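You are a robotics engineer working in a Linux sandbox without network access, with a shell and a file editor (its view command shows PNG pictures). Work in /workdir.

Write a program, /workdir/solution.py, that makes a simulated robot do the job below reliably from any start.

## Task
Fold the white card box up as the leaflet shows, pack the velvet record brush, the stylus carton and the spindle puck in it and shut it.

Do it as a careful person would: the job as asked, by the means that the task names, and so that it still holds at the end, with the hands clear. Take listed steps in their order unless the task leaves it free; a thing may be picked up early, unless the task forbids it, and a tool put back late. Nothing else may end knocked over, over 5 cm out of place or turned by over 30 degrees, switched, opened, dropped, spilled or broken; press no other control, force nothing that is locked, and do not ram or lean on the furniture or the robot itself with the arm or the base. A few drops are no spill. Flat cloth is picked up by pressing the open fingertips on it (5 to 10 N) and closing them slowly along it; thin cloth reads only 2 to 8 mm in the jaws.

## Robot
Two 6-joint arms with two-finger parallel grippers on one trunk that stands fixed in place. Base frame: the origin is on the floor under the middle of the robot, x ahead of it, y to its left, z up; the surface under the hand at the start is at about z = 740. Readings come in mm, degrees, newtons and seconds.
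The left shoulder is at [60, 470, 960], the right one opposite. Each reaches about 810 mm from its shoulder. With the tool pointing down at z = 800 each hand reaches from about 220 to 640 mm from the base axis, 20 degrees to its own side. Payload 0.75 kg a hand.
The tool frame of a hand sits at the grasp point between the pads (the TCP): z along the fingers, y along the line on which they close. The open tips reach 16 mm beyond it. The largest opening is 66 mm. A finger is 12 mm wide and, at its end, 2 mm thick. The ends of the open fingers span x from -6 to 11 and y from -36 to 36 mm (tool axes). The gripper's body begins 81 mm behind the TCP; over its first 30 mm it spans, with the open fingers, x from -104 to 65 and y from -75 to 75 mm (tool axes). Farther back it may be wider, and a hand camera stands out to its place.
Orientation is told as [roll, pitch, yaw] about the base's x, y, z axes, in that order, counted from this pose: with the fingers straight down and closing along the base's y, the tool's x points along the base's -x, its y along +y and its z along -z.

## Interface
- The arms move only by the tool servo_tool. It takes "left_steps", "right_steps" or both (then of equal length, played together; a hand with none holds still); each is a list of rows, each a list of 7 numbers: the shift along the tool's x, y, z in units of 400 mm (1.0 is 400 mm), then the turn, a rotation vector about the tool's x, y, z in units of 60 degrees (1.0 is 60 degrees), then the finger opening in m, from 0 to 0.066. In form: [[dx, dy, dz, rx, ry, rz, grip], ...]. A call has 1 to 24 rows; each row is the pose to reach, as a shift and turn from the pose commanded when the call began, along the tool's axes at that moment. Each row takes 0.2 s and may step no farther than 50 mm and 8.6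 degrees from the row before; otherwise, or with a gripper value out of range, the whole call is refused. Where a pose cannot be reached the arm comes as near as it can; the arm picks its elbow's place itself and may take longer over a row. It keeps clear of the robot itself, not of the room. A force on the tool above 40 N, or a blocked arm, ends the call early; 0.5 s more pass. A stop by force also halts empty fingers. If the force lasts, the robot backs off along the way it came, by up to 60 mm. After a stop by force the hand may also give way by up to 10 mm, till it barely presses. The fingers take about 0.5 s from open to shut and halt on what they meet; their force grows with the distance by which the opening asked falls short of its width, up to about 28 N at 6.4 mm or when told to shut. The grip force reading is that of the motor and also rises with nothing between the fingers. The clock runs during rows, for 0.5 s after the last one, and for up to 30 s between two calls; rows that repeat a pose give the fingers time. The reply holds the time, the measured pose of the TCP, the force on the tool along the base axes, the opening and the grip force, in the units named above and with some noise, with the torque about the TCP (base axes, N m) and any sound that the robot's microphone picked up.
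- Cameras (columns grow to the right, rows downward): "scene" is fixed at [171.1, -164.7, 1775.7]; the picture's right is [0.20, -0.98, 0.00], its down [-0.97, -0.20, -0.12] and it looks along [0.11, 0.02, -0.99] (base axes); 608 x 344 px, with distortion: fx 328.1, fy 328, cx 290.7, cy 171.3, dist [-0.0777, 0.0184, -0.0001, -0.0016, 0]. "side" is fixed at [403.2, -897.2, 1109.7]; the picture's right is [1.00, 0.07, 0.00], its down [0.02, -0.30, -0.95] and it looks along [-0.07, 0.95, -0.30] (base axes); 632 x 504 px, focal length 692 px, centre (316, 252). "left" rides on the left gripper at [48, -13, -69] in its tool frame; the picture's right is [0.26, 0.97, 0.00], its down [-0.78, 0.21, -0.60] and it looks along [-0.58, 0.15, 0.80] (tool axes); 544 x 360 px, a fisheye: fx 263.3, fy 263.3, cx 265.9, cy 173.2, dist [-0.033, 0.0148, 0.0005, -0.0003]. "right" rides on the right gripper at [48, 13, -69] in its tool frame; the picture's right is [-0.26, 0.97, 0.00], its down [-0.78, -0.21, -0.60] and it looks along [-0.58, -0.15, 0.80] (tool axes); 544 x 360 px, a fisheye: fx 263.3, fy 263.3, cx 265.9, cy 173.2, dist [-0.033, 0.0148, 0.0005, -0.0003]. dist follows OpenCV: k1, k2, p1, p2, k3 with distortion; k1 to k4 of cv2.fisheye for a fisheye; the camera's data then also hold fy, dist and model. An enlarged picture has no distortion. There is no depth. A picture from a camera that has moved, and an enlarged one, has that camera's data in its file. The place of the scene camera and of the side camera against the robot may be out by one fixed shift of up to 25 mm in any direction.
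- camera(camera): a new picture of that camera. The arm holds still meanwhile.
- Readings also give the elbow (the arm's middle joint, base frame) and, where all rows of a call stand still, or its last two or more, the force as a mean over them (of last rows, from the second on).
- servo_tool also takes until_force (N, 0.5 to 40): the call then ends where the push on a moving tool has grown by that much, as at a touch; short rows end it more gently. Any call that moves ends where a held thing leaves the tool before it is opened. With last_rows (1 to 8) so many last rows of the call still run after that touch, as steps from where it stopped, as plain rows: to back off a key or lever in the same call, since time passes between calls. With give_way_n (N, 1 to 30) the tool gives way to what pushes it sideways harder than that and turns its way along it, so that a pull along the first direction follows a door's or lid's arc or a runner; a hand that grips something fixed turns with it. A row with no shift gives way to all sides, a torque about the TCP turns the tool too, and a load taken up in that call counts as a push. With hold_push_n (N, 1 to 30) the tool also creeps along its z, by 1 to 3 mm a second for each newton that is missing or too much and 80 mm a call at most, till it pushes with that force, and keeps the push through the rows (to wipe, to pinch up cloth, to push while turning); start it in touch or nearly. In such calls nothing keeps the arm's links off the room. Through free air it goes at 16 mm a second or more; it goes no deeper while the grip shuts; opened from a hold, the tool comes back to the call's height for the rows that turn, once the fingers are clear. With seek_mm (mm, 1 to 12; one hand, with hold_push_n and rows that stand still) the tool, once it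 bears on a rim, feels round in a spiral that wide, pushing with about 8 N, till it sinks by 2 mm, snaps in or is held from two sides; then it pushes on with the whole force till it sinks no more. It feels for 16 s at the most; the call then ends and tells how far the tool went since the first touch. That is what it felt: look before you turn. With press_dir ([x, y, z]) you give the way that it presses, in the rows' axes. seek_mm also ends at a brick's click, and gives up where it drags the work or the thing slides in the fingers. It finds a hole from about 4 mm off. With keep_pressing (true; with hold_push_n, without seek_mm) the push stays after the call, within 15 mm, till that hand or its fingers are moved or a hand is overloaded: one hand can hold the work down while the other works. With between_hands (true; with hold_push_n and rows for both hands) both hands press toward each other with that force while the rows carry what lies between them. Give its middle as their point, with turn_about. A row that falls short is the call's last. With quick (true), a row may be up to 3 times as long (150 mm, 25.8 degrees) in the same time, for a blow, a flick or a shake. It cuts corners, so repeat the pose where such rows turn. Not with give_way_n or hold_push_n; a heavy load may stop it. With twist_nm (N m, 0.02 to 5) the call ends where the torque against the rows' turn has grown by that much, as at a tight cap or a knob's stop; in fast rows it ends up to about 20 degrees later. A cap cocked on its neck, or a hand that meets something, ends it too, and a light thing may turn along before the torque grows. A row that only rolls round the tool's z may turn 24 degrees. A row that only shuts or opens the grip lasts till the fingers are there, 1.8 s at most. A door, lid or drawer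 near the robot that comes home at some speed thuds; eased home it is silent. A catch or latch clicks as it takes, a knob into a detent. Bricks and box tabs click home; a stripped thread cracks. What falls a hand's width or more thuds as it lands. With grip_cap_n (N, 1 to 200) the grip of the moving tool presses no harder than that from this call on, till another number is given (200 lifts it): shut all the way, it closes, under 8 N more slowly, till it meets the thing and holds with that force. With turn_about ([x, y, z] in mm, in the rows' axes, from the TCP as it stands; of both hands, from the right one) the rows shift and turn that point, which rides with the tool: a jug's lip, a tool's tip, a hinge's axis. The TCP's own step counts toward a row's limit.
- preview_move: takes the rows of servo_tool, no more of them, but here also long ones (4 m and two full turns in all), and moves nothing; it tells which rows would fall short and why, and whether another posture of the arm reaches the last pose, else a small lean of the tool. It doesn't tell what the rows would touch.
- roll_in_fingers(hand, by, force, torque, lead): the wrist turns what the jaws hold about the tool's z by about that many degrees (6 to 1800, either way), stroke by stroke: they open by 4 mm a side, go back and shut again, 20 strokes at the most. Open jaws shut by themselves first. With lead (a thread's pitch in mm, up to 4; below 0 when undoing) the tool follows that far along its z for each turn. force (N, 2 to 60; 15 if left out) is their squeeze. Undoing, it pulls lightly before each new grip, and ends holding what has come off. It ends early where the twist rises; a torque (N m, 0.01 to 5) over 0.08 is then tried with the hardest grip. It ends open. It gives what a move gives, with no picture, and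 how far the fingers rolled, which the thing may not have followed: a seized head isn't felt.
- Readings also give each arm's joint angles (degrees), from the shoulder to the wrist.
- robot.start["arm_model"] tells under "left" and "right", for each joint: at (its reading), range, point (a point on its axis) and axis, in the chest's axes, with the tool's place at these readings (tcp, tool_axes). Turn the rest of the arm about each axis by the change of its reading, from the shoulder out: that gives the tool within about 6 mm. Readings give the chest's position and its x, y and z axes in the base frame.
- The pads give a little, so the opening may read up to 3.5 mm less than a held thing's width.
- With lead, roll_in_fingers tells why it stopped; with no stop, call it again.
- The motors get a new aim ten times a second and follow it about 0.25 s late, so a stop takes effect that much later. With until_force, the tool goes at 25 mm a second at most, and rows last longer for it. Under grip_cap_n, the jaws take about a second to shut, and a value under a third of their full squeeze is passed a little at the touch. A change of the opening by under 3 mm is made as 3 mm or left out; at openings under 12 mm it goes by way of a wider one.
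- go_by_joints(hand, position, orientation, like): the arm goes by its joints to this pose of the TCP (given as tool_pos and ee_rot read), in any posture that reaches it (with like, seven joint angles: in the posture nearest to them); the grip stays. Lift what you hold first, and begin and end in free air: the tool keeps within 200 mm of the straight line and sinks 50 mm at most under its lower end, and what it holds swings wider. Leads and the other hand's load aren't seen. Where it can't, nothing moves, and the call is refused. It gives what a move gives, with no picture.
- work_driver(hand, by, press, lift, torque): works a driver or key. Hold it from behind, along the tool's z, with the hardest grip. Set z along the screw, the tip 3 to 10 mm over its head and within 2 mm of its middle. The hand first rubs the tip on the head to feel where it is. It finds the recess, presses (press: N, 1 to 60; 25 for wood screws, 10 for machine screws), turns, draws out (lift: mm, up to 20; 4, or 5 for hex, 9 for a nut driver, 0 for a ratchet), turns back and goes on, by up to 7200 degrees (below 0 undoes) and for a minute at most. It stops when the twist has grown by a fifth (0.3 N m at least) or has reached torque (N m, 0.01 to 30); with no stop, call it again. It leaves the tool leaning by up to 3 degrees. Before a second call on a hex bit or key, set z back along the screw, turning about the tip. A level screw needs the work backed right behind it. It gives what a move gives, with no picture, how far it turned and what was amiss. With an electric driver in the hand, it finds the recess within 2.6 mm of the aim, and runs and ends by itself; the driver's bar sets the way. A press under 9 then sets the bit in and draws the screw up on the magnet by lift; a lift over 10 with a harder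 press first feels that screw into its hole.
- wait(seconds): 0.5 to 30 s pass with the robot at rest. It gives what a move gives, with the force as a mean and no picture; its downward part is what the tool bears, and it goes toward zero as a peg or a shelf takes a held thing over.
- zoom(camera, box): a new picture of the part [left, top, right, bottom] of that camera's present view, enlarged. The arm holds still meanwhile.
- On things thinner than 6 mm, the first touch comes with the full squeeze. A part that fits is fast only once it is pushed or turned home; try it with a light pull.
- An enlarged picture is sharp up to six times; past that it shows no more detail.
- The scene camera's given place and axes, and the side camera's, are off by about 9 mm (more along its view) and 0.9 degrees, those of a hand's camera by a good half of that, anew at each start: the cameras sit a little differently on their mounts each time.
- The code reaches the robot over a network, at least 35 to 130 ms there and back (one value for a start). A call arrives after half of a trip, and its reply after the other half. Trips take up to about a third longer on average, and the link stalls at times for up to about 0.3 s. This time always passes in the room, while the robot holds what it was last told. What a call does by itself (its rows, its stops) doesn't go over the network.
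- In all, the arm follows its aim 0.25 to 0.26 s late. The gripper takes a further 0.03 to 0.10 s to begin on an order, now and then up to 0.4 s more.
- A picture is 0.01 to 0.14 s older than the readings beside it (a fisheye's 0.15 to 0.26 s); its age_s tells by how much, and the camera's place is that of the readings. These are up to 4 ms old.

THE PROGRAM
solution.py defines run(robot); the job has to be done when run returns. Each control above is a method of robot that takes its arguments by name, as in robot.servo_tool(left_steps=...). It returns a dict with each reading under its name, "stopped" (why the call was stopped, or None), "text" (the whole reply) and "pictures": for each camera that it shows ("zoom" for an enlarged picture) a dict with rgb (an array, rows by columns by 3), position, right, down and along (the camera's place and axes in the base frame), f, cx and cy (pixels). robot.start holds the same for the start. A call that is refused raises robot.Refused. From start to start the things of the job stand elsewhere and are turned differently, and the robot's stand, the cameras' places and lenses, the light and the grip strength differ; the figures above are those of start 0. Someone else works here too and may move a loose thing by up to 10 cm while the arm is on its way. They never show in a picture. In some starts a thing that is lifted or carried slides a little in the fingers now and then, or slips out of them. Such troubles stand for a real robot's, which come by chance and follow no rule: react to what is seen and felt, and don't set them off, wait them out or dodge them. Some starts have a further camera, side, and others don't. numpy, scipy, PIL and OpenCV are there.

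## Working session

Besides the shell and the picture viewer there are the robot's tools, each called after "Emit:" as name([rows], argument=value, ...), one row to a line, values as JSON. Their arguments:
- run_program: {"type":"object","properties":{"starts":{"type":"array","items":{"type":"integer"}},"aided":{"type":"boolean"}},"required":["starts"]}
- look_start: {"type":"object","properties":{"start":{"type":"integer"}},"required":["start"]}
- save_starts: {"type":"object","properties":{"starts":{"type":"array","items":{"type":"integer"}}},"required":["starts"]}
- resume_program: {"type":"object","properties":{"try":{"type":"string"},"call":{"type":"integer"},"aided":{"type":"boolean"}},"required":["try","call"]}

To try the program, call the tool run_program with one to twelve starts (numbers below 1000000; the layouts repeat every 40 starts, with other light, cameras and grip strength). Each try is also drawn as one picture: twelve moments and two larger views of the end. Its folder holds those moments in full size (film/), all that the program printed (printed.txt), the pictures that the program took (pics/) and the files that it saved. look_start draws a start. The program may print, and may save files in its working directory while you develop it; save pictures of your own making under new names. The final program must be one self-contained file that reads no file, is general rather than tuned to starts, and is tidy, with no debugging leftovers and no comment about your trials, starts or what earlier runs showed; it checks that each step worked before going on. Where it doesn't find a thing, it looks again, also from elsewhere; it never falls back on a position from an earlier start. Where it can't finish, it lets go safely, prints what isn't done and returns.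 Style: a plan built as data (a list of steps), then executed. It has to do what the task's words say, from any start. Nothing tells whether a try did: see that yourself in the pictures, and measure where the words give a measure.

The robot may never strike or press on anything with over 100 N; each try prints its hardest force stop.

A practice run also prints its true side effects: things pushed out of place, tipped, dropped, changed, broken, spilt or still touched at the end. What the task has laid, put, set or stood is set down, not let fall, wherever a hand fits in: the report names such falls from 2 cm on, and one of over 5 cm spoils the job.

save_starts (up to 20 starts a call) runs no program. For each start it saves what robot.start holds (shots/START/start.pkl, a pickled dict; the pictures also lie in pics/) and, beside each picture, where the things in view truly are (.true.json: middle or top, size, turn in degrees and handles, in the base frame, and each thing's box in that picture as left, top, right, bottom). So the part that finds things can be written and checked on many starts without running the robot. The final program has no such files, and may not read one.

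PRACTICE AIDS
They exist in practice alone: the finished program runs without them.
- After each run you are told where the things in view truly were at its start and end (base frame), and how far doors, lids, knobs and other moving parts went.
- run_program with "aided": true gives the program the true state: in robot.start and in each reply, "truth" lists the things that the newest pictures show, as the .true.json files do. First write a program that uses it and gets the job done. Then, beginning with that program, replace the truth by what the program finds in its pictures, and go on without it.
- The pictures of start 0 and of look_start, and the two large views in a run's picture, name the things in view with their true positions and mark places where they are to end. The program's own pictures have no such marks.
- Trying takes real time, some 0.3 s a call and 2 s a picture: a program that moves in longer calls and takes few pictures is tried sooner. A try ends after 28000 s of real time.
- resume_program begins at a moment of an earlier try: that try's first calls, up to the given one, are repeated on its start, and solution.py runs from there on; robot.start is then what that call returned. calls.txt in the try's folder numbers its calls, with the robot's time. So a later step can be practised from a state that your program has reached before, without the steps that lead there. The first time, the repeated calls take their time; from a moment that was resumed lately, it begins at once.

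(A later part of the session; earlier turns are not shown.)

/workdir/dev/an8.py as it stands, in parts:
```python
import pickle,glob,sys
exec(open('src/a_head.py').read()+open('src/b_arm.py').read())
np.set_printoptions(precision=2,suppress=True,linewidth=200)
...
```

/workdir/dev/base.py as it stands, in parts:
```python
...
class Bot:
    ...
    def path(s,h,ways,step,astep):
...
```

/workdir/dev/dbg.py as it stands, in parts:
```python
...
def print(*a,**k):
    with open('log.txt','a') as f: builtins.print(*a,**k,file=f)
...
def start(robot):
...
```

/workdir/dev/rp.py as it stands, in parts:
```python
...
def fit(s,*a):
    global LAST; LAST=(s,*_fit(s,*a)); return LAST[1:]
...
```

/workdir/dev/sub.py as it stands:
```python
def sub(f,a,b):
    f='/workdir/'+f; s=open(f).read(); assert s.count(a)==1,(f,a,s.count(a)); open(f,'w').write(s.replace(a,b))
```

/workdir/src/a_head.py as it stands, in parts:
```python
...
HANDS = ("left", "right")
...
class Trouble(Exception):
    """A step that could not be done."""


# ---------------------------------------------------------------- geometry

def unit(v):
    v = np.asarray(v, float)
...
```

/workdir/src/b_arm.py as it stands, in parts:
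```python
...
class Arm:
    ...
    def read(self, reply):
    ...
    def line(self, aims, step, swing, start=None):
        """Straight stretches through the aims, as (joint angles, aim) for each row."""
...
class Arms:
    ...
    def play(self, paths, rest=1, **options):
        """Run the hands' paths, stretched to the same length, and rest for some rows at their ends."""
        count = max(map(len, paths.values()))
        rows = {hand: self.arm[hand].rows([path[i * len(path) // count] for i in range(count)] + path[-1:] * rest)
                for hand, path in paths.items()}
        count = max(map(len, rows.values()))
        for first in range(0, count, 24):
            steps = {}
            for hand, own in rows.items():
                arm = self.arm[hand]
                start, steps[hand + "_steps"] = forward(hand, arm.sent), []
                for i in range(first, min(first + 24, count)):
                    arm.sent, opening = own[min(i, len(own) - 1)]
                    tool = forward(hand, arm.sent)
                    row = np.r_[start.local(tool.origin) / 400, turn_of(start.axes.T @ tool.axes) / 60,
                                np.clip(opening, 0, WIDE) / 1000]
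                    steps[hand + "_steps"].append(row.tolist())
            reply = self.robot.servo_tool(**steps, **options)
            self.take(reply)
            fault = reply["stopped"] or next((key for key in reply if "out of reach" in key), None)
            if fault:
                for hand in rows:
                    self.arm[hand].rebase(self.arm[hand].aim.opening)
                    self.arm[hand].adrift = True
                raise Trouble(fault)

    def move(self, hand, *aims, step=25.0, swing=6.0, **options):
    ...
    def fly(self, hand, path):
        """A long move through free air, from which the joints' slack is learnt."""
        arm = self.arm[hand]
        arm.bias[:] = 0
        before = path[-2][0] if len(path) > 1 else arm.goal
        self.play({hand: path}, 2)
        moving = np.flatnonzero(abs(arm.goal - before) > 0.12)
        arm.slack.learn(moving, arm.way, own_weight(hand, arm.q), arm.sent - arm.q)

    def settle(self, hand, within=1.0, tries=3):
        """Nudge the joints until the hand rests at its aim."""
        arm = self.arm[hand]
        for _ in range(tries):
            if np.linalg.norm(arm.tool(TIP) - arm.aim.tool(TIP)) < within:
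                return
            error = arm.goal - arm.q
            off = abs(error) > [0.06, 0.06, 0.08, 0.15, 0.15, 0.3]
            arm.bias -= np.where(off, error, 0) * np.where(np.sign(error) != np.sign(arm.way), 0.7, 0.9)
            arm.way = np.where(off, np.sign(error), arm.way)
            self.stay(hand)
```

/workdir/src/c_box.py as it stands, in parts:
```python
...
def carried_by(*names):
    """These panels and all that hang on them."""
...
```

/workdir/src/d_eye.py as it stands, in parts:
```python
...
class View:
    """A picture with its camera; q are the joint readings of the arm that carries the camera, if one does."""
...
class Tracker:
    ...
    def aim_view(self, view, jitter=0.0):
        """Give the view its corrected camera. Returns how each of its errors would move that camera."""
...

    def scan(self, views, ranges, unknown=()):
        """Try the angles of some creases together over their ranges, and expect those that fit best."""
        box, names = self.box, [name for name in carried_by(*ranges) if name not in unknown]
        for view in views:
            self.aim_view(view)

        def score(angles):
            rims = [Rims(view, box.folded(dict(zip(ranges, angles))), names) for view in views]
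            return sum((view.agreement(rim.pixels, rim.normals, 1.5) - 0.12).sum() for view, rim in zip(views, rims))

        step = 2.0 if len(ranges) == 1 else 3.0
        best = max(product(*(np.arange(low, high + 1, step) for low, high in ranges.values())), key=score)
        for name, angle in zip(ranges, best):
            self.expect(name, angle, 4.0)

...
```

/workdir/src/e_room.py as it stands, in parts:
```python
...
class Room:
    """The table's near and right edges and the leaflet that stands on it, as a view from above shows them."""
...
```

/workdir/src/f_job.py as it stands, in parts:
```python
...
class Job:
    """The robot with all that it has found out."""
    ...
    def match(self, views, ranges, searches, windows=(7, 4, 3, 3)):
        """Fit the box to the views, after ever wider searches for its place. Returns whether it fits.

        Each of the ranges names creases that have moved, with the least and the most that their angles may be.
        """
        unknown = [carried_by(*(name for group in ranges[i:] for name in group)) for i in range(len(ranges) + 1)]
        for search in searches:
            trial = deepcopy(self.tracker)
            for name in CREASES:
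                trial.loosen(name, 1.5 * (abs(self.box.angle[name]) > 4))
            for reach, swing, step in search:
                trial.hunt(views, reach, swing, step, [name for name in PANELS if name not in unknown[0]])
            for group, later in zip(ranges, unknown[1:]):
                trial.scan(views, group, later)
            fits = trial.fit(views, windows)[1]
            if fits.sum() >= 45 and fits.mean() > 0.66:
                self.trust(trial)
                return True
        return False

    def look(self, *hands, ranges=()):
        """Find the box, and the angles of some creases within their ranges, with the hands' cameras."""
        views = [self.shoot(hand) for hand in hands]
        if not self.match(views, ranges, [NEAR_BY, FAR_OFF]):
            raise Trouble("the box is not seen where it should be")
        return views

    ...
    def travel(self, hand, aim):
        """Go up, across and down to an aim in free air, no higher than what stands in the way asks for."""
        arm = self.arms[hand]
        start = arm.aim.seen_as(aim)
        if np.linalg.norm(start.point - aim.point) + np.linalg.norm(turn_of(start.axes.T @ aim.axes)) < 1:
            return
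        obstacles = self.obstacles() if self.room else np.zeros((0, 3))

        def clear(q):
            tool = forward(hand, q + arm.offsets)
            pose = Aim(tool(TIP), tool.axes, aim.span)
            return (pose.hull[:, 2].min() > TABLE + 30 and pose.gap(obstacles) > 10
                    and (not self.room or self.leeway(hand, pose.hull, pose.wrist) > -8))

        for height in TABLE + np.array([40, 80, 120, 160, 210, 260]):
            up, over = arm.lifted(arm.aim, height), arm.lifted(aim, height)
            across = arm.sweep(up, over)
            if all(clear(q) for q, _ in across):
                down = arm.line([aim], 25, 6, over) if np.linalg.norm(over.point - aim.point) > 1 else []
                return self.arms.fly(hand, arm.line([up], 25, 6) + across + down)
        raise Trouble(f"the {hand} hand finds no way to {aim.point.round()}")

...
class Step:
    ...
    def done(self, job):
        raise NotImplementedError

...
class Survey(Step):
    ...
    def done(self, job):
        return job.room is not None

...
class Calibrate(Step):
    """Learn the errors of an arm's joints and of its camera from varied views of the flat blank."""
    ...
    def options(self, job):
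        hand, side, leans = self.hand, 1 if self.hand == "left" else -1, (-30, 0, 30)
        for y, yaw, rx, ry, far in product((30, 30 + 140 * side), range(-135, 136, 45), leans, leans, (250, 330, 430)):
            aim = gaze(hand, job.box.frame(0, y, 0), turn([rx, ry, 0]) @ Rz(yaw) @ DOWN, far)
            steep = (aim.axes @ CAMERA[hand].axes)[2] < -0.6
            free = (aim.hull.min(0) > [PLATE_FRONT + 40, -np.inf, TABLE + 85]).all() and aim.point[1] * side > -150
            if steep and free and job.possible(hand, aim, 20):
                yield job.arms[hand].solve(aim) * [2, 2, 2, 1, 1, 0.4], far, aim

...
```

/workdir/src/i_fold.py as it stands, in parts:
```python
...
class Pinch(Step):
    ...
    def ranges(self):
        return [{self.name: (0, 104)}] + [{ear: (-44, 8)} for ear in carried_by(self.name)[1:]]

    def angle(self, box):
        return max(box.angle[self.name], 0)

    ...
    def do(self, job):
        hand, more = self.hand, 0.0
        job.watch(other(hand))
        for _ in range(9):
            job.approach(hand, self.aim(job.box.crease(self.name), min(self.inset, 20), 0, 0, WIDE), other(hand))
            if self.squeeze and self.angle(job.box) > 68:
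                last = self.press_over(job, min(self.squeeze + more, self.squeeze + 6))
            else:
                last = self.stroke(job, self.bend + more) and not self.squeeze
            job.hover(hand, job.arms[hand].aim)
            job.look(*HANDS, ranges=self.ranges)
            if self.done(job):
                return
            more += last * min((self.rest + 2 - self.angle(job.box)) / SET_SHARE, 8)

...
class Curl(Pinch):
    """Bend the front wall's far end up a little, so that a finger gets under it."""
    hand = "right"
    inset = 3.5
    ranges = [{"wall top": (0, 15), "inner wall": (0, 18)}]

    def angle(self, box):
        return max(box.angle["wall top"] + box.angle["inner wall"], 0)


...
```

```bash
cd /workdir && cat src/j_lid.py src/k_plan.py; cat mk.sh lg.sh; cat dev/dbg.py dev/go.py
```

```text
# ---------------------------------------------------------------- the back wall and the lid

LID_RANGES = [{"back wall": (0, 96)}, {"lid": (0, 100)}]


def hook(box):
    """The right hand hooked over the front wall's top, where it keeps the box from sliding or tipping."""
    return Aim(box.frame(0, -76, WALL_TOP), box.frame.axes @ Rx(48) @ DOWN, 14, 1)


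def unhook(job):
    axes = job.box.frame.axes
    job.let_go("right", shifts=(axes @ [0, -10, 8], axes @ [0, -55, 20]))


def lid_point(box, wall, lid, radius, x=0.0):
    """Where a finger's end lies on the lid's outside, at some radius from its crease."""
    return box.folded({"back wall": wall, "lid": lid}).panel("lid")(radius, -x, -CARD / 2) + 1.2 * box.frame.axes[:, 1]


def behind_lid(box, wall, lid, radius, lean=48, span=0.0):
    """The left hand behind the lid: under its far end as long as that lies flatter than the finger's back."""
    face, length = 115 - lean, PANELS["lid"].length
    point = lid_point(box, wall, lid, radius)
    if wall + lid < face:
        point = lid_point(box, wall, lid, length) - (length - radius) * box.frame.axes @ [0, cosd(face), sind(face)]
    return Aim(np.maximum(point, [-np.inf, -np.inf, TABLE + 4]), box.frame.axes @ Rx(-lean) @ DOWN, span, -1)


class BackWall(Step):
    """Bend the back wall and the lid up from behind. Let go, they sink half way back and leave the box open."""

    title = "fold the back wall and the lid up"
    station = MAIN_STATION
    ranges = LID_RANGES
    RISE = [(6, 24, 129), (13, 30, 130), (22, 36, 131), (34, 42, 132), (40, 46, 132), (38, 48, 80), (38, 48, 25)]
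    PUSH = [(50, 44, 25), (62, 42, 25), (76, 42, 25), (91, 44, 25)]     # back wall, lid, radius of the finger

    def poses(self, box):
        aims = [behind_lid(box, 0, 0, 154).moved(25 * Y), behind_lid(box, *self.PUSH[-1])]
        return [("left", aim) for aim in aims] + [("right", hook(box))] + Shut().poses(box)

    def done(self, job):
        return job.box.angle["back wall"] > 30

    def do(self, job):
        arms = job.arms
        job.watch("left")
        hold_down(job, "right", hook, 12, flat=False)
        job.look("left")
        if job.box.angle["back wall"] + job.box.angle["lid"] < 9:
            self.lift_end(job)
            job.watch("left")
            job.look("left", ranges=[{"back wall": (0, 9), "lid": (0, 27)}])
        box = job.box
        back = box.frame.axes[:, 1]
        under = behind_lid(box, box.angle["back wall"], box.angle["lid"], 127)
        job.travel("left", under.moved(30 * back))
        rise = [stage for stage in self.RISE if stage[0] > box.angle["back wall"]]
        arms.move("left", under, *(behind_lid(box, *stage) for stage in rise), step=10)
        arms.move("left", *(behind_lid(box, *stage) for stage in self.PUSH), step=8, rest=10)
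        arms.move("left", *(behind_lid(box, wall, lid, 25) for wall, lid in ((75, 35), (60, 30), (47, 25))), step=10)
        arms.move("left", arms["left"].aim.moved(110 * back + 10 * Z))
        unhook(job)
        job.watch(*HANDS)
        job.look(*HANDS, ranges=self.ranges)

    @staticmethod
    def lift_end(job):
        arms, box = job.arms, job.box
        back, under = box.frame.axes[:, 1], behind_lid(box, 0, 0, 154)
        job.travel("left", under.moved(24 * back))
        arms.settle("left")
        arms.move("left", under.moved(14 * back), under.moved(2 * back), step=4)
        arms.move("left", *(behind_lid(box, 0, lid, 154) for lid in (5, 10, 20, 30, 42)), behind_lid(box, 6, 48, 154), step=8)
        arms.move("left", *(behind_lid(box, 0, lid, 154) for lid in (42, 30, 20)),
                  behind_lid(box, 0, 20, 154).moved(25 * back), step=10)


@dataclass
class Pack(Step):
    index: int
    station = MAIN_STATION

    @property
    def title(self):
        return f"pack the {make_items()[self.index].name}"

    def poses(self, box):
        return Shut().poses(box)

    def done(self, job):
        item = job.items[self.index]
        return item.place is not None and (abs(job.box.frame.local(item.outline())[:, :2]) < [82, 76]).all()

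    def do(self, job):
        item = job.items[self.index]
        job.watch(*HANDS)
        job.look(*HANDS)
        box = job.box
        shifts = sorted(product(range(-12, 13, 6), repeat=2), key=np.linalg.norm)
        targets = [(*box.frame(*np.add(item.berth[:2], shift), 0)[:2], box.place[2] + item.berth[2]) for shift in shifts]
        move_item(job, item, targets, CARD)


class Shut(Step):
    """The left hand brings the lid over, the right one bends the flap in behind the front wall."""

    title = "shut the lid"
    station = MAIN_STATION
    ranges = LID_RANGES
    TUCK = [(22, 70, 2), (22, 85, 3), (22, 100, 3.5), (21, 112, 4), (17, 110, 4), (13.5, 106, 4)]   # gape, flap, push

    @staticmethod
    def on_flap(box, gape, flap, push=0.0):
        point = box.folded({"back wall": 90, "lid": 90 - gape, "flap": flap}).panel("flap")(30, 0, -CARD / 2)
        axes = box.frame.axes
        return Aim(point - 1.2 * axes[:, 1], axes @ Rx(35) @ DOWN, finger=1,
                   push=push * axes @ [0, sind(flap - gape), -cosd(flap - gape)])

    @staticmethod
    def flush(box):
        """One finger on the front wall's top, the other on the lid."""
        return Aim(box.frame(0, -78, WALL_TOP), box.frame.axes @ DOWN, 20, -1)

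    @staticmethod
    def gape(box):
        return 180 - box.angle["back wall"] - box.angle["lid"]

    def poses(self, box):
        left = [behind_lid(box, wall, lid, 48, 42, 60) for wall, lid in ((41, 28), (90, 63))]
        right = [hook(box), self.on_flap(box, 22, 55), self.flush(box), Aim(box.frame(0, 0, 70), DOWN, 30)]
        return [("left", aim) for aim in left] + [("right", aim) for aim in right]

    def done(self, job):
        return abs(self.gape(job.box)) < 4 and job.box.angle["back wall"] > 82

    def do(self, job):
        job.watch(*HANDS)
        job.look(*HANDS)
        if self.gape(job.box) > 14:
            self.bring_over(job)
            self.tuck(job)
            job.watch(*HANDS)
            job.look(*HANDS, ranges=self.ranges)
        if 1.5 < self.gape(job.box) <= 14:
            job.press("right", self.flush(job.box), 10, flat=False)
            job.let_go("right")
            job.watch("right")
            job.look(*HANDS, ranges=[{"back wall": (80, 95), "lid": (70, 100)}])

    @staticmethod
    def bring_over(job):
        arms = job.arms
        hold_down(job, "right", hook, 12, flat=False)
        job.look("left")
        box = job.box

        def behind(wall, lid):
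            return replace(behind_lid(box, wall, lid, 48, 42, 60), point=lid_point(box, wall, lid, 48))

        touch = behind(box.angle["back wall"], box.angle["lid"])
        job.travel("left", touch.moved(box.frame.axes @ [0, 110, 10]))
        arms.move("left", touch, step=12)
        stages = [(wall, max(lid, box.angle["lid"] + 5)) for wall, lid in ((60, 28), (75, 32), (89, 40), (90, 48), (90, 55))]
        arms.move("left", *(behind(*stage) for stage in stages), step=6)
        unhook(job)
        arms.move("left", behind(90, 63), step=4)
        job.tracker.expect("back wall", 89, 3)
        job.tracker.expect("lid", 63, 5)
        job.watch("right")
        job.look("right", ranges=[{"lid": (45, 80)}, {"flap": (35, 75)}])

    def tuck(self, job):
        arms, box = job.arms, job.box
        tip = arms["left"].now(arms["left"].aim).point
        radius, x = box.panel("lid").local(tip)[0] + 1, box.frame.local(tip)[0]
        y, z = box.frame.local(lid_point(box, 90, 69, radius))[1:]
        span = np.hypot(83.3 - y, z - 42)

        def on_lid(gape, ahead=0.0, down=2.0, play=0.0):
            """One finger on the lid, the other behind the back wall."""
            point = lid_point(box, 90, 90 - gape, radius, x)
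            lean = np.degrees(np.arccos(min((83.3 + play - box.frame.local(point)[1]) / span, 1)))
            return Aim(point, box.frame.axes @ Rx(-lean) @ DOWN, span, -1, push=box.frame.axes @ [0, -ahead, -down])

        arms.move("left", on_lid(21), step=3, swing=2)
        job.look("right", ranges=[{"lid": (55, 82)}])
        box = job.box
        back = box.frame.axes[:, 1]
        touch = self.on_flap(box, self.gape(box), box.angle["flap"])
        job.travel("right", touch.moved(-25 * back + 5 * Z))
        arms.settle("right")
        arms.move("right", touch, step=5)
        for gape, flap, push in self.TUCK:
            arms.move_both({"left": [on_lid(gape, push, 2 + 0.6 * push)], "right": [self.on_flap(box, gape, flap, push)]}, 4, rest=2)
        off = self.on_flap(box, *self.TUCK[-1][:2]).moved(-14 * back + 2 * Z)
        arms.move_both({"left": [on_lid(12, 1, 5)], "right": [off]}, 4, rest=2)
        arms.move("right", off.moved(-30 * back + 30 * Z))
        for gape, down in ((8, 6), (4, 8), (1, 8)):
            arms.move("left", on_lid(gape, 1, down, 1.5), step=4, swing=2)
        arms.move("left", arms["left"].aim.moved(6 * Z + 2 * back, push=np.zeros(3)), step=2)
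        arms.move("left", arms["left"].aim.moved(60 * Z + 30 * back), step=10)


# ---------------------------------------------------------------- the plan

PLAN = [
    Survey(),
    Calibrate("left"),
    Calibrate("right"),
    MakeRoom(),
    Pinch("right side", rest=86, bend=138, squeeze=158, along=45, station=SIDE_STATION),
    Pinch("left side", rest=86, bend=138, squeeze=158, flip=-1, along=-45, station=SIDE_STATION),
    Ear("right front ear", rest=82, bend=158),
    Ear("left front ear", rest=82, bend=158),
    Ear("right back ear", rest=91, bend=167),
    Ear("left back ear", rest=91, bend=167),
    Curl("inner wall", rest=6, bend=60, flip=-1, along=-5),
    FrontWall(),
    Pinch("right wing", rest=86, bend=165, squeeze=165),
    Pinch("left wing", rest=86, bend=165, squeeze=165, flip=-1),
    Pinch("flap", rest=50, bend=103),
    BackWall(),
    Pack(0),
    Pack(1),
    Pack(2),
    Shut(),
]
TRIES = 4


def carry_out(job, step):
    """Try a step until it is seen to be done. After a try that fails, let go and find the box again."""
    for attempt in range(TRIES):
        try:
            if attempt:
                job.recover()
                if len(job.calibrated) == len(HANDS):
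                    job.look_again(step.ranges)
            if not step.done(job):
                if step.station:
                    bring(job, step)
                step.do(job)
            if step.done(job):
                return True
        except (Trouble, job.robot.Refused) as trouble:
            print(f"While trying to {step.title}: {trouble}")
    return False


def run(robot):
    job = Job(robot)
    job.recover()
    for number, step in enumerate(PLAN):
        if not carry_out(job, step):
            print("Not done: " + "; ".join(later.title for later in PLAN[number:]) + ".")
            break
    else:
        print("The box is folded, packed and shut.")
    with suppress(Trouble, robot.Refused):
        job.recover()
        job.go_home()
#!/bin/bash
# usage: [CP=runs/NNN*/cp_x.pkl] [LAST=5] mk.sh go  -> dev build
cd /workdir; cat src/*.py dev/dbg.py $(for n in "$@"; do echo dev/$n.py; done) > solution.py
echo "LAST=${LAST:-99}" >> solution.py
if [ -n "$CP" ]; then f=$(ls $CP | tail -1); echo "STATE='$(base64 -w0 $f)'" >> solution.py; python3 -c "import pickle;print('$f call',pickle.load(open('$f','rb'))['n'])"; else echo "STATE=None" >> solution.py; fi
python3 -m py_compile solution.py
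#!/bin/bash
# lg.sh RUN [step-from [step-to]]  -> log; B=1 brief (no move lines)
cd /workdir; f=$(ls -d runs/$1* | tail -1)/log.txt
awk -v a=${2:-0} -v b=${3:-99} '/^#### [0-9]/{s=$2} s>=a&&s<=b' $f | { [ -n "$B" ] && grep -v '^  [0-9]' || cat; } | sed -E 's/\[ +/[/g; s/ +/ /g; s/:[0-9]+//g' | cut -c1-${W:-170}

# ======== DEV ========
import builtins, pickle, json, time, io, sys, base64, zlib
np.set_printoptions(precision=1,suppress=True,linewidth=200)
def print(*a,**k):
    with open('log.txt','a') as f: builtins.print(*a,**k,file=f)
SHORT={'right side':'RS','left side':'LS','right front ear':'RFE','left front ear':'LFE','right back ear':'RBE','left back ear':'LBE','front wall':'FW','wall top':'WT','inner wall':'IW','back wall':'BW','lid':'LID','right lid wing':'RW','left lid wing':'LW','lid flap':'FL'}
LONG={'RW':'right wing','LW':'left wing','FL':'flap',**{v:k for k,v in SHORT.items() if v not in('RW','LW','FL')}}
ABBR={v:k for k,v in LONG.items()}
TRUTH={}; SHOWN={}; G=dict(job=None,t=0,rec=[],keep=True)
def tru(r):
    for t in r.get('truth',[]):
        n=t['name'].replace('white card box ','')
        if n in SHORT: TRUTH[SHORT[n]]=t['now']
        elif n=='white card box': TRUTH['box']=tuple(int(v) for v in (*t['centre'],t['yaw'],t['tilt']))
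        elif 'centre' in t: TRUTH[n.split()[-1]]=tuple(int(v) for v in (*t['centre'],t['yaw'],t['tilt']))
def news():
    new={k:v for k,v in TRUTH.items() if (max(abs(np.subtract(v,SHOWN.get(k,0)))[:3])>1 if isinstance(v,tuple) else abs(v-SHOWN.get(k,0))>.9)}
    SHOWN.update(new); return ' '.join(f'{k}={v}'.replace(' ','') for k,v in new.items())
def caller():
    f=sys._getframe(2); o=[]
    while f and f.f_code.co_name not in('run','carry_out'):
        if f.f_code.co_name not in('play','move','move_both','fly','stay','g','w','<listcomp>','dev_play'): o.append(f'{f.f_code.co_name}:{f.f_lineno}')
        f=f.f_back
    return '<'.join(o[:2])
class Counted:
    def __init__(s,robot,n=0): s.r=robot; s.n=n; s.start=robot.start; s.Refused=robot.Refused
    def __getattr__(s,k):
        if k in('r','n'): raise AttributeError(k)
        f=getattr(s.r,k)
        def g(**kw):
            out=f(**kw); s.n+=1; tru(out); G['t']=out.get('time_s',G['t'])
            for key in out:
                if key=='heard' or 'out of reach' in key or (key=='stopped' and out[key]): print('!!',key,str(out[key])[:200])
            return out
        return g
_play=Arms.play
def dev_play(s,paths,*a,**k):
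    try: _play(s,paths,*a,**k)
    finally:
        F=G['job'].box.frame
        for h in paths:
            m=s[h]; n=m.now(m.aim); print(f"  {s.robot.n} {caller()} {h[0]}",F.local(n.point),'e',F.axes.T@(n.point-m.aim.point),'F',(F.axes.T@m.force).round().astype(int),f'o{m.opening}/{m.squeeze}',news())
Arms.play=dev_play
_match=Job.match
def dev_match(s,views,ranges,searches,*a):
    if G['keep']: G['rec'].append(dict(n=s.robot.n,state=s.tracker.state.copy(),doubt=s.tracker.doubt.copy(),views=[(v.camera,v.lens,v.q) for v in views],args=(ranges,searches,*a),truth=dict(TRUTH)))
    ok=_match(s,views,ranges,searches,*a); b=s.box; T=s.tracker
    o=f"* {s.robot.n} {caller()} {'+'.join(v.camera[0] for v in views)} {'ok' if ok else 'FAIL'} {G['fit']} at {b.place}"
    if 'box' in TRUTH: o+=f" d{b.place-np.array(TRUTH['box'])[[0,1,3]]}"
    for n in CREASES:
        t=TRUTH.get(ABBR[n],b.angle[n])
        if any(n in g for g in ranges) or abs(t-b.angle[n])>2: o+=f" {ABBR[n]}={b.angle[n]:.0f}({t-b.angle[n]:+.0f}~{T.spread(n)[0]:.1f})"
    print(o); return ok
Job.match=dev_match
_fit=Tracker.fit
def dev_fit(s,*a):
    p,ok=_fit(s,*a); G['fit']=f'{ok.sum()}/{len(ok)}'; return p,ok
Tracker.fit=dev_fit
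class Pk(pickle.Pickler):
    def persistent_id(s,o):
        if isinstance(o,Counted): return 'robot'
        n=getattr(o,'__name__',None)
        if isinstance(n,str) and globals().get(n) is o: return n
def checkpoint(job,name):
    b=io.BytesIO(); room=job.room
    if room: room.chart.rgb=room.chart.points=room.chart.pale=room.chart.seen=None; room.gap=room.gap.round()
    Pk(b).dump((job,dict(TRUTH))); open(f'cp_{name}.pkl','wb').write(pickle.dumps(dict(n=job.robot.n,z=zlib.compress(b.getvalue()))))
def start(robot):
    tru(robot.start)
    if STATE is None: job=Job(Counted(robot))
    else:
        st=pickle.loads(base64.b64decode(STATE)); r=Counted(robot,st['n'])
        class Un(pickle.Unpickler):
            def persistent_load(s,k): return r if k=='robot' else globals()[k]
        job,t=Un(io.BytesIO(zlib.decompress(st['z']))).load(); TRUTH.update(t); tru(robot.start); news()
    G['job']=job; return job
_notice=notice
def notice(job,item,view,*a):
    ok=_notice(job,item,view,*a); t=TRUTH.get(item.name.split()[-1]); p=item.place
    print(f"+ {job.robot.n} {caller()} {view.camera[0]} {item.name.split()[-1]}",(p,item.level,t and np.r_[p[:2]-t[:2],wrap(p[2]-t[3],180)]) if ok else 'not seen'); return ok
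_best=best_station
_slide=slide
def slide(job,target): print('> slide',job.box.place,'->',target); _slide(job,target)
_cg=choose_grip
def choose_grip(*a):
    t=time.time(); g,tg=_cg(*a); print('> grip',g.item.name,g.turned,g.roll,g.pitch,g.item.place,'->',tg,f'{time.time()-t:.1f}s'); return g,tg
def dump(): pickle.dump(G['rec'],open('rec.pkl','wb'))
import traceback
def run(robot):
    job=start(robot); first=G.get('first',0)
    try:
        if STATE is None: job.recover()
        for i,step in enumerate(PLAN):
            if i<getattr(job,'next',0): continue
            if i>LAST: break
            print(f'#### {i} {step.title} call {job.robot.n} t={G["t"]}')
            ok=carry_out(job,step)
            if not ok: print('#### FAILED',i); break
            job.next=i+1; checkpoint(job,str(i))
        else:
            job.recover(); job.go_home(); job.arms.wait(5); job.shoot('scene'); print('#### ALL DONE',news(),TRUTH)
    except Exception: print(traceback.format_exc()[-1500:])
    finally: dump()
```

```bash
cd /workdir && cat dev/sub.py dev/rp.py && B=1 ./lg.sh 056_start8 4 4 && ls runs | tail -5
```

```text
def sub(f,a,b):
    f='/workdir/'+f; s=open(f).read(); assert s.count(a)==1,(f,a,s.count(a)); open(f,'w').write(s.replace(a,b))
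# replay recorded looks: python3 dev/rp.py RUN n1,n2 -> overlays
exec(open('dev/off.py').read())
class R: start=pickle.load(open('shots/8/start.pkl','rb'))
ABBR={'right side':'RS','left side':'LS','right front ear':'RFE','left front ear':'LFE','right back ear':'RBE','left back ear':'LBE','front wall':'FW','wall top':'WT','inner wall':'IW','back wall':'BW','lid':'LID','right wing':'RW','left wing':'LW','flap':'FL'}
_fit=Tracker.fit
def fit(s,*a):
    global LAST; LAST=(s,*_fit(s,*a)); return LAST[1:]
Tracker.fit=fit
def replay(r,args=None):
    job=Job(R); job.tracker.state=r['state'].copy(); job.tracker.doubt=r['doubt'].copy(); V=[View(*v) for v in r['views']]; t=time.time()
    ok=job.match(V,*(args or r['args'])); T,p,f=LAST; b=T.box
    print(r['n'],ok,f'{f.sum()}/{len(f)} {time.time()-t:.1f}s',b.place,*[f"{ABBR[n]}={b.angle[n]:.0f}({r['truth'].get(ABBR[n],0)-b.angle[n]:+.0f},{f[p==n].sum()}/{(p==n).sum()})" for n in CREASES if abs(r['truth'].get(ABBR[n],0)-b.angle[n])>2 or f[p==n].sum()<.6*(p==n).sum()-2])
    return T,V
if __name__=='__main__' and len(sys.argv)>2:
    rec=pickle.load(open(sorted(glob.glob('runs/'+sys.argv[1]+'*/rec.pkl'))[-1],'rb')); I=[]
    for r in rec:
        if sys.argv[2]=='all' or str(r['n']) in sys.argv[2].split(','):
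            T,V=replay(r); I+=[overlay(T,v,scale=1) for v in V]
    grid(I[:12],min(len(I),3 if len(I)!=4 else 2))
#### 4 fold the right side call 71 t=182.0
* 76 look<approach l+r ok 487/494 at [347.1 70. 3.8] d[4.1 1. 0.8]
* 85 look<do l+r ok 386/486 at [343. 70.6 4.6] d[4. 0.6 0.6] RS=58(-45~1.2) RBE=-34(+34~4.0) RFE=-17(+17~1.9)
* 96 look<do l+r ok 463/472 at [345.5 71.8 5.1] d[4.5 0.8 0.1] RS=7(-0~0.9) RBE=1(-1~1.3) RFE=-0(+0~0.8)
* 105 look<do l+r ok 361/453 at [341. 72.7 5.5] d[4. 0.7 0.5] RS=54(-36~1.5) RBE=8(-8~3.8) RFE=-15(+15~1.5)
* 117 look<do l+r ok 464/471 at [343.7 73.3 6.4] d[4.7 1.3 0.4] RS=11(-2~1.1) RBE=-1(+1~1.2) RFE=-1(+1~0.9)
* 129 look<do l+r ok 448/457 at [342.9 72.4 6.7] d[3.9 0.4 0.7] RS=27(+1~1.1) RBE=1(-1~1.7) RFE=0(-0~0.9)
!! stopped stopped in row 18 (left hand): the held thing left the tool; the commanded pose is now the measured one
While trying to fold the right side: stopped in row 18 (left hand): the held thing left the tool; the commanded pose is now the measured one
* 142 look<look_again l+r ok 599/621 at [324. 68.7 5.9] d[4. 0.7 0.9] RS=45(-1~0.9) RBE=-1(+1~1.0) RFE=-1(+1~1.0)
* 147 look<approach l+r ok 415/424 at [324.3 68.8 5.8] d[4.3 0.8 0.8]
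* 158 look<do l+r ok 335/345 at [324.4 68.4 5.8] d[4.4 0.4 0.8] RS=79(+0~0.5) RBE=1(-1~2.2) RFE=0(+0~0.5)
* 172 look<do l+r ok 399/436 at [322.9 67.3 6. ] d[3.9 0.3 -0. ] RS=92(+0~0.3) RBE=-35(-0~0.8) RFE=-35(-0~0.8)
055_start11
055_start5
055_start9
056_start1
056_start8
```

```bash
cd /workdir && W=150 ./lg.sh 056_start8 4 4 | head -120; cat dev/t8.py
```

```text
#### 4 fold the right side call 71 t=182.0
 72 travel<watch r [-17.8 -269.9 149.5] e [0.2 -0.5 -0.5] F [8 6 -2] o66.0/0.0 
 74 travel<hover l [100.5 45.4 94.8] e [0.9 0.4 -0.2] F [-9 9 2] o66.0/0.1 
* 76 look<approach l+r ok 487/494 at [347.1 70. 3.8] d[4.1 1. 0.8]
 77 travel<press l [77.4 45.3 8. ] e [-0.9 0.3 -1. ] F [0 -2 3] o66.0/0.0 
 78 settle<press l [77.7 45.1 8.9] e [-0.7 0.1 -0.1] F [8 -9 -5] o66.0/0.1 
 79 press<set_on l [79.2 45.2 2.8] e [0.9 0.2 -0.2] F [0 -5 22] o65.0/0.2 
 80 stroke<do l [81.7 46. 3. ] e [2.5 0.9 0.1] F [6 1 16] o58.7/7.8 
 81 stroke<do l [82.9 46.8 4. ] e [3.7 1.6 0.5] F [10 -8 12] o54.1/6.2 RS=35.3
 82 come_off<stroke l [81.3 44.5 13. ] e [0. -0.6 1.5] F [-10 10 2] o66.0/0.0 box=(339,70,742,4,0) RS=13.2
 83 travel<hover l [114.3 44.1 98. ] e [0.1 -1.1 3. ] F [-1 0 -5] o66.0/0.1 
* 85 look<do l+r ok 386/486 at [343. 70.6 4.6] d[4. 0.6 0.6] RS=58(-45~1.2) RBE=-34(+34~4.0) RFE=-17(+17~1.9)
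 86 travel<hover l [99. 44.4 95.7] e [-0.6 -0.6 0.7] F [12 -11 -3] o66.0/0.1 
 87 travel<press l [53.5 44.4 9.6] e [-1. -0.6 0.6] F [1 -1 5] o66.0/0.0 RS=10.8
 88 settle<press l [53.9 44.9 8.6] e [-0.6 -0.1 -0.4] F [2 -3 5] o66.0/0.1 RS=9.2
 89 press<set_on l [54.6 44.9 2.6] e [0.1 -0.1 -0.4] F [3 -5 24] o66.0/0.0 RS=-0.0
 90 stroke<do l [54.8 45.3 3. ] e [0.2 0.4 0.3] F [11 -9 13] o64.7/4.4 
 91 stroke<do l [54.6 45.5 4.2] e [-0. 0.5 0.6] F [-1 0 25] o14.9/0.1 RS=7.1
 92 stroke<do l [54.4 45.5 4.2] e [-0.2 0.6 0.6] F [1 -5 9] o16.2/0.0 
 93 come_off<stroke l [56.7 45.9 10.5] e [0.1 1. -1. ] F [-9 10 3] o65.7/0.1 box=(341,71,742,5,0)
 94 travel<hover l [89.7 44.7 96.6] e [0.1 -0.2 1.6] F [0 -1 -6] o65.7/0.0 
* 96 look<do l+r ok 463/472 at [345.5 71.8 5.1] d[4.5 0.8 0.1] RS=7(-0~0.9) RBE=1(-1~1.3) RFE=-0(+0~0.8)
 97 travel<hover l [99.6 44.1 95.3] e [-0. -0.9 0.3] F [-10 10 0] o65.7/0.1 
 98 travel<press l [77.9 45.2 8.2] e [-0.1 0.2 -0.8] F [1 -3 4] o65.7/0.2 
 99 press<set_on l [78.5 45.8 3.1] e [0.4 0.8 0.1] F [-1 0 23] o64.7/0.1 
 100 stroke<do l [81.9 46. 2.9] e [3.4 0.2 -0.1] F [10 -6 15] o59.7/9.7 box=(344,71,741,5,0)
 101 stroke<do l [82.9 47.7 3.9] e [4.5 1.9 0.3] F [10 -8 12] o52.8/6.8 box=(340,71,741,5,0) RS=41.7
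 102 come_off<stroke l [80.3 44.5 12.1] e [-0.2 -1.4 0.5] F [-10 10 2] o65.7/0.1 box=(337,72,742,5,0) RS=17.5
 103 travel<hover l [114.2 45.1 96.7] e [0.7 -0.7 1.7] F [-1 0 -6] o65.7/0.0 
* 105 look<do l+r ok 361/453 at [341. 72.7 5.5] d[4. 0.7 0.5] RS=54(-36~1.5) RBE=8(-8~3.8) RFE=-15(+15~1.5)
 106 travel<hover l [100.1 45. 94.2] e [0.5 -0. -0.8] F [11 -10 -2] o65.7/0.1 
 107 travel<press l [57.1 44. 10. ] e [-0.8 -1. 1. ] F [0 2 5] o65.7/0.2 RS=10.5
 108 settle<press l [58.1 43.8 8.2] e [0.3 -1.2 -0.8] F [-5 4 4] o65.3/0.1 RS=8.4
 109 settle<press l [58.2 44.4 9.8] e [0.4 -0.6 0.8] F [8 -12 -4] o65.3/0.0 box=(339,72,742,5,0) RS=10.1
 110 press<set_on l [58.5 45.6 2.7] e [0.7 0.6 -0.3] F [0 -2 26] o65.3/0.1 RS=-0.0
 111 stroke<do l [58.4 45.6 3.1] e [-0.1 -0. 0.4] F [7 -2 15] o63.7/6.9 
 112 stroke<do l [59.4 45.5 4.2] e [0.9 -0.1 0.6] F [0 -1 23] o11.6/0.1 RS=8.3
 113 stroke<do l [59.3 45.6 4.1] e [0.8 -0. 0.6] F [0 2 10] o13.5/0.0 
 114 come_off<stroke l [61. 45.1 10.4] e [0.4 -0.5 -1.2] F [-8 10 2] o65.7/0.0 
 115 travel<hover l [92.9 44.3 95.7] e [-0.6 -1.3 0.7] F [0 0 -5] o65.7/0.3 
* 117 look<do l+r ok 464/471 at [343.7 73.3 6.4] d[4.7 1.3 0.4] RS=11(-2~1.1) RBE=-1(+1~1.2) RFE=-1(+1~0.9)
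 118 travel<hover l [99.3 44.7 94.5] e [-0.3 -0.3 -0.5] F [-7 7 2] o65.7/0.1 
 119 travel<press l [76.1 45.2 8.3] e [-1.5 0.2 -0.7] F [2 -2 3] o65.7/0.1 
 120 settle<press l [79.3 44.1 9.1] e [1.6 -0.9 0.1] F [-8 9 3] o65.7/0.0 
 121 settle<press l [78.3 47.4 7.2] e [0.7 2.4 -1.8] F [0 -1 3] o65.7/0.0 
 122 settle<press l [77.7 44. 10.3] e [-0. -1. 1.3] F [0 -1 -6] o65.7/0.0 
 123 press<set_on l [78.1 44.4 3.2] e [0.4 -0.6 0.2] F [0 -1 21] o66.0/0.2 
 124 stroke<do l [78.1 44.3 3. ] e [0. -0.2 -0.2] F [6 -3 17] o60.7/6.3 
 125 stroke<do l [79.5 44.5 4.5] e [1.4 0.1 0.4] F [3 -2 22] o54.5/4.3 RS=61.2
 126 come_off<stroke l [79.8 43.3 13.1] e [-0.3 -1.1 1.1] F [-9 9 3] o66.0/0.0 RS=28.1
 127 travel<hover l [113. 43.3 96.4] e [-0.1 -1.1 1.4] F [0 0 -6] o66.0/0.0 
* 129 look<do l+r ok 448/457 at [342.9 72.4 6.7] d[3.9 0.4 0.7] RS=27(+1~1.1) RBE=1(-1~1.7) RFE=0(-0~0.9)
 130 travel<hover l [99.3 44.6 94.5] e [-0.3 -0.4 -0.5] F [11 -12 -2] o66.0/0.1 
 131 travel<press l [73.2 44.9 8. ] e [0. -0.1 -1. ] F [0 -1 3] o66.0/0.0 
 132 settle<press l [73.4 46. 8.5] e [0.3 1. -0.5] F [7 -7 -6] o66.0/0.1 
 133 press<set_on l [73.1 47. 2.9] e [-0.1 2. -0.1] F [-1 3 24] o66.0/0.1 
 134 stroke<do l [72.8 46.8 3.2] e [-0.3 -0.2 0.3] F [9 -7 16] o59.1/6.2 
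!! stopped stopped in row 18 (left hand): the held thing left the tool; the commanded pose is now the measured one
 135 stroke<do l [89.3 46.3 20.1] e [0. 0. 0.] F [-1 -1 2] o43.2/0.3 RS=90.3
While trying to fold the right side: stopped in row 18 (left hand): the held thing left the tool; the commanded pose is now the measured one
 136 recover l [69.7 43.9 109.8] e [1.8 -2.5 9.8] F [0 0 -6] o53.1/0.0 box=(320,68,741,5,0) RS=44.5
 139 travel<watch l [35.9 307.3 245.3] e [-0.2 -0.6 0.3] F [8 -5 1] o66.0/0.2 
 140 travel<watch r [-30.8 -268.9 155.9] e [0.7 -0.7 5.9] F [3 2 0] o66.0/0.0 
* 142 look<look_again l+r ok 599/621 at [324. 68.7 5.9] d[4. 0.7 0.9] RS=45(-1~0.9) RBE=-1(+1~1.0) RFE=-1(+1~1.0)
 143 travel<watch r [-20.4 -269. 148.7] e [1.1 0.2 -1.3] F [8 5 -2] o66.0/0.0 
 145 travel<hover l [99.8 44.2 94.6] e [0.2 -0.8 -0.4] F [-7 10 1] o66.0/0.0 
* 147 look<approach l+r ok 415/424 at [324.3 68.8 5.8] d[4.3 0.8 0.8]
 148 travel<press l [62.1 43.8 7.4] e [-1.9 -1.2 -1.6] F [3 -2 4] o66.0/0.1 
 149 settle<press l [64.1 44.6 10.4] e [0.1 -0.4 1.4] F [-1 1 -6] o66.0/0.1 
 150 settle<press l [64.5 44.8 9.5] e [0.5 -0.2 0.5] F [8 -11 -4] o66.0/0.1 
 151 press<set_on l [64.8 46.4 2.9] e [0.8 1.4 -0.1] F [-2 2 21] o66.0/0.2 
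 152 stroke<do l [64.5 46.5 2.8] e [-0.2 0.1 -0.1] F [-1 3 12] o55.1/0.7 RS=47.7
 153 stroke<do l [65.4 46.4 4.1] e [0.6 -0. 0.3] F [0 0 23] o17.5/0.2 RS=129.8
 154 stroke<do l [65.4 46.3 4. ] e [0.6 -0.1 0.2] F [2 1 20] o13.2/10.0 RS=141.2 RBE=-13.6 RFE=-13.6
 155 come_off<stroke l [67. 45.1 12.2] e [0.2 -1.3 0.4] F [-9 9 3] o66.0/0.1 RS=79.1 RBE=0.4 RFE=0.2
 156 travel<hover l [100.1 46.7 95.1] e [0.3 0.3 0.1] F [0 0 -5] o66.0/0.1 
* 158 look<do l+r ok 335/345 at [324.4 68.4 5.8] d[4.4 0.4 0.8] RS=79(+0~0.5) RBE=1(-1~2.2) RFE=0(+0~0.5)
 159 travel<hover l [99.6 45.4 96.7] e [0. 0.4 1.7] F [-6 9 2] o66.0/0.0 
 160 travel<press l [41.8 44.8 8.2] e [-0.8 -0.2 -0.8] F [1 -2 2] o66.0/0.0 
 161 settle<press l [42.4 44. 7.8] e [-0.2 -1. -1.2] F [-7 9 2] o66.0/0.1 
 162 settle<press l [43.8 44.6 9.9] e [1.2 -0.4 0.9] F [7 -10 -4] o66.0/0.2 
 163 settle<press l [42.1 45.9 8.3] e [-0.5 0.9 -0.7] F [-2 3 3] o66.0/0.0 
 164 press<set_on l [40.6 47.1 2.8] e [-2. 2.1 -0.2] F [-1 1 23] o66.0/0.0 
 165 press_over<do l [40.7 47. 4.2] e [0.2 -0.1 0.5] F [2 0 20] o63.7/0.1 RS=99.2
 166 press_over<do l [42.8 46.9 4. ] e [2.2 -0.2 0.3] F [3 0 20] o31.4/0.1 RS=135.3 RBE=-2.9 RFE=-3.0
 167 press_over<do l [42.5 46.6 4.2] e [1.9 -0.5 0.5] F [6 3 21] o23.8/15.7 RS=147.2 RBE=-27.3 RFE=-27.3
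 169 come_off<press_over l [44.3 45.6 11.8] e [1.7 -1.5 0.1] F [-8 9 2] o66.0/0.2 RS=92.4 RBE=-35.6 RFE=-35.6
 170 travel<hover l [76.3 47.1 95.2] e [0.7 0. 0.2] F [0 0 -6] o66.0/0.0 
* 172 look<do l+r ok 399/436 at [322.9 67.3 6. ] d[3.9 0.3 -0. ] RS=92(+0~0.3) RBE=-35(-0~0.8) RFE=-35(-0~0.8)
exec(open('dev/off.py').read())
class R: start=pickle.load(open('shots/8/start.pkl','rb'))
for s in (9,11,5,1):
    rec=pickle.load(open(f'runs/055_start{s}/rec.pkl','rb')); job=Job(R); job.tracker.state=rec[-1]['state']; job.tracker.doubt=rec[-1]['doubt']
    v=View(*[r for r in rec if r['views'][0][0]=='scene'][-1]['views'][0]); job.tracker.fit([v],(12,7,4,3)); job.room=Room(v,job.box)
    t=time.time(); print(s,job.box.place,[ (tuple(map(int,best_station(job,st)[0])),int(best_station(job,st)[1])) for st in PLAN[4:17] if st.station],time.time()-t)
    tg=best_station(job,PLAN[4])[0]; t=time.time(); print({h:len(slide_contacts(job,h,tg)) for h in HANDS},time.time()-t)
```

```bash
cd /workdir && cat > /tmp/e1.py <<'EOF'
import sys; sys.path.insert(0,'/workdir/dev')
from sub import sub
sub('src/a_head.py','''    """A step that could not be done."""
''','''    """A step that could not be done."""


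class Slip(Trouble):
    """What the fingers held has left them."""
''')
sub('src/b_arm.py','''                raise Trouble(fault)
''','''                raise (Slip if "left the tool" in fault else Trouble)(fault)
''')
sub('src/b_arm.py','''        self.play({hand: path}, 2)
        moving = np.flatnonzero(abs(arm.goal - before) > 0.12)
''','''        self.play({hand: path}, 2)
        moving = np.flatnonzero(abs(arm.goal - before) > 0.12)
''')
sub('src/b_arm.py','''    def settle(self, hand, within=1.0, tries=3):''','''    def settle(self, hand, within=1.6, tries=3):''')
sub('src/d_eye.py','''    def scan(self, views, ranges, unknown=()):
        """Try the angles of some creases together over their ranges, and expect those that fit best."""
        box, names = self.box, [name for name in carried_by(*ranges) if name not in unknown]
''','''    def scan(self, views, ranges):
        """Try the angles of some creases together over their ranges, and expect those that fit best."""
        box, names = self.box, carried_by(*ranges)
''')
sub('src/f_job.py','''        unknown = [carried_by(*(name for group in ranges[i:] for name in group)) for i in range(len(ranges) + 1)]
''','''        moved = carried_by(*(name for group in ranges for name in group))
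''')
sub('src/f_job.py','''if name not in unknown[0]])
            for group, later in zip(ranges, unknown[1:]):
                trial.scan(views, group, later)
            fits = trial.fit(views, windows)[1]
            if fits.sum() >= 45 and fits.mean() > 0.66:
''','''if name not in moved])
            for group in ranges:
                trial.scan(views, group)
            panel, fits = trial.fit(views, windows)
            own = fits[np.isin(panel, moved)]
            if fits.sum() >= 45 and fits.mean() > 0.7 and own.sum() >= 0.6 * len(own) - 2:
''')
EOF
python3 /tmp/e1.py && cat dev/off.py | head -40 && python3 dev/rp.py 056_start8 all
```

```text
# offline helpers
import glob,pickle,json,time,sys
for f in sorted(glob.glob('src/*.py')): exec(open(f).read())
np.set_printoptions(precision=2,suppress=True,linewidth=200)
def overlay(T,view,box=None,scale=2,win=3):
    box=box or T.box; r=Rims(view,box); o=cv2.resize(np.clip(view.rgb,0,255).astype(np.uint8)[:,:,::-1],None,fx=scale,fy=scale)
    off,found=view.nearest_edges(r.pixels,r.normals,win)
    for p,d,f in zip(r.pixels,off,found): cv2.circle(o,tuple(map(int,(p+.5)*scale)),1,(0,200,0) if f and abs(d)<1.3 else (0,0,255),-1)
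    return o
def grid(I,cols,out='pics/a.png'):
    H=max(i.shape[0] for i in I); W=max(i.shape[1] for i in I); I=[cv2.copyMakeBorder(i,0,H-i.shape[0],0,W-i.shape[1],0) for i in I]
    while len(I)%cols: I.append(I[0]*0)
    cv2.imwrite(out,np.vstack([np.hstack(I[k:k+cols]) for k in range(0,len(I),cols)]))
def qof(r,h): return Arm(h,r).q
def loadpic(f):
    d=json.load(open(f+'.json')); d=d.get('camera',d) if isinstance(d.get('camera'),dict) else d
    d['rgb']=cv2.imread(f+'.png')[:,:,::-1].copy(); return d
def q_from_cam(h,pic):
    s=1 if h=='left' else -1
    M=Rotation.from_matrix(np.array([[s*.256,-.7756,-.577],[.9667,s*.2054,s*.153],[0,-.5968,.8024]])).as_matrix()
    R=np.array([pic[k] for k in('right','down','along')]).T@M.T; R=Rotation.from_matrix(R).as_matrix()
    return inverse(h,np.array(pic['position'])-R@[47.8,-s*12.8,-69.2],R)
6 True 393/397 9.2s [340.75  69.54   3.91]
9 True 352/356 0.3s [342.64  62.96   4.15]
12 True 259/268 0.2s [340.57  62.84   3.75]
15 True 232/238 0.2s [341.41  64.56   3.44]
19 True 196/199 0.1s [341.83  64.8    3.31]
23 True 199/203 0.1s [341.87  65.24   3.18]
25 True 264/267 0.2s [341.79  65.48   3.16]
29 True 364/370 0.3s [342.42  65.9    3.25]
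32 True 235/236 0.2s [347.26  69.36   3.92]
36 True 338/341 0.3s [346.98  69.47   3.82]
39 True 232/233 0.2s [347.14  69.6    3.84]
41 True 204/206 0.1s [347.17  69.67   3.84]
43 True 176/179 0.1s [347.32  70.     3.82]
46 True 393/397 0.5s [347.32  70.     3.82]
76 True 487/494 1.4s [347.06  69.97   3.82]
85 True 491/503 4.4s [343.46  70.19   4.59]
96 True 462/471 1.7s [345.35  71.95   5.07] RS=9(-2,56/56)
105 True 455/485 1.9s [341.16  72.26   5.52] RBE=-44(+44,6/23)
117 True 464/471 1.9s [343.69  73.26   6.37] RS=11(-2,54/56)
129 True 447/456 2.3s [343.    72.42   6.68]
142 True 599/621 2.3s [323.96  68.69   5.86]
147 True 415/424 1.1s [324.35  68.79   5.77]
158 True 335/345 1.8s [324.42  68.42   5.79]
172 True 399/436 2.0s [322.93  67.32   5.96]
```

```bash
cd /workdir && cat > /tmp/e2.py <<'EOF'
import sys; sys.path.insert(0,'/workdir/dev')
from sub import sub
sub('src/f_job.py','''            own = fits[np.isin(panel, moved)]
            if fits.sum() >= 45 and fits.mean() > 0.7 and own.sum() >= 0.6 * len(own) - 2:
''','''            if fits.sum() >= 45 and fits.mean() > 0.7 and all((fits[panel == name] - 0.45).sum() > -4 for name in moved):
''')
sub('src/f_job.py','''                return self.arms.fly(hand, arm.line([up], 25, 6) + across + down)
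''','''                return self.arms.fly(hand, arm.line([up], 25, 6) + across + down)
''')
# calibrate: more options
sub('src/f_job.py','''        for y, yaw, rx, ry, far in product((30, 30 + 140 * side), range(-135, 136, 45), leans, leans, (250, 330, 430)):
''','''        for y, yaw, rx, ry, far in product(30 + side * np.array([0, 130, 260]), range(-135, 136, 45), leans, leans, (250, 330, 430)):
''')
sub('src/i_fold.py','''            job.look(*HANDS, ranges=self.ranges)
            if self.done(job):
                return
            more +=''','''            job.look(*HANDS, ranges=self.ranges[:None if pressed else 1])
            if self.done(job):
                return
            more +=''')
sub('src/i_fold.py','''            if self.squeeze and self.angle(job.box) > 68:
                last =''','''            pressed = self.squeeze and self.angle(job.box) > 68
            if pressed:
                last =''')
sub('src/i_fold.py','''    ranges = [{"wall top": (0, 15), "inner wall": (0, 18)}]''','''    ranges = [{"wall top": (0, 15), "inner wall": (0, 18)}]''')
EOF
python3 /tmp/e2.py && cat > dev/t9.py <<'EOF'
exec(open('dev/off.py').read())
for s in (1,11,16,5,8,9):
    class R: start=pickle.load(open(f'shots/{s}/start.pkl','rb'))
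    job=Job(R); tr=[t for t in json.load(open(glob.glob(f'shots/{s}/pics/*scene.true.json')[0])) if t['name']=='white card box'][0] if 0 else None
    f=glob.glob(f'runs/*_start{s}/rec.pkl')
    if not f: continue
    rec=pickle.load(open(sorted(f)[-1],'rb')); r=rec[0]; v=View(*r['views'][0]); job.tracker.state=rec[1]['state']; job.tracker.doubt=rec[1]['doubt']; job.tracker.aim_view(v); job.room=Room(v,job.box)
    t=time.time(); print(s,job.box.place,{h:len(list(Calibrate(h).options(job))) for h in HANDS},time.time()-t)
EOF
python3 dev/t9.py
```

```text
1 [452.9  257.58  33.93] {'left': 164, 'right': 8} 0.10377788543701172
11 [423.73 194.12  17.23] {'left': 161, 'right': 34} 0.10936474800109863
5 [408.28  73.95 -20.61] {'left': 154, 'right': 67} 0.11322593688964844
8 [340.75  69.54   3.91] {'left': 121, 'right': 68} 0.10108637809753418
9 [253.08  -0.74  -0.83] {'left': 70, 'right': 53} 0.07991766929626465
```

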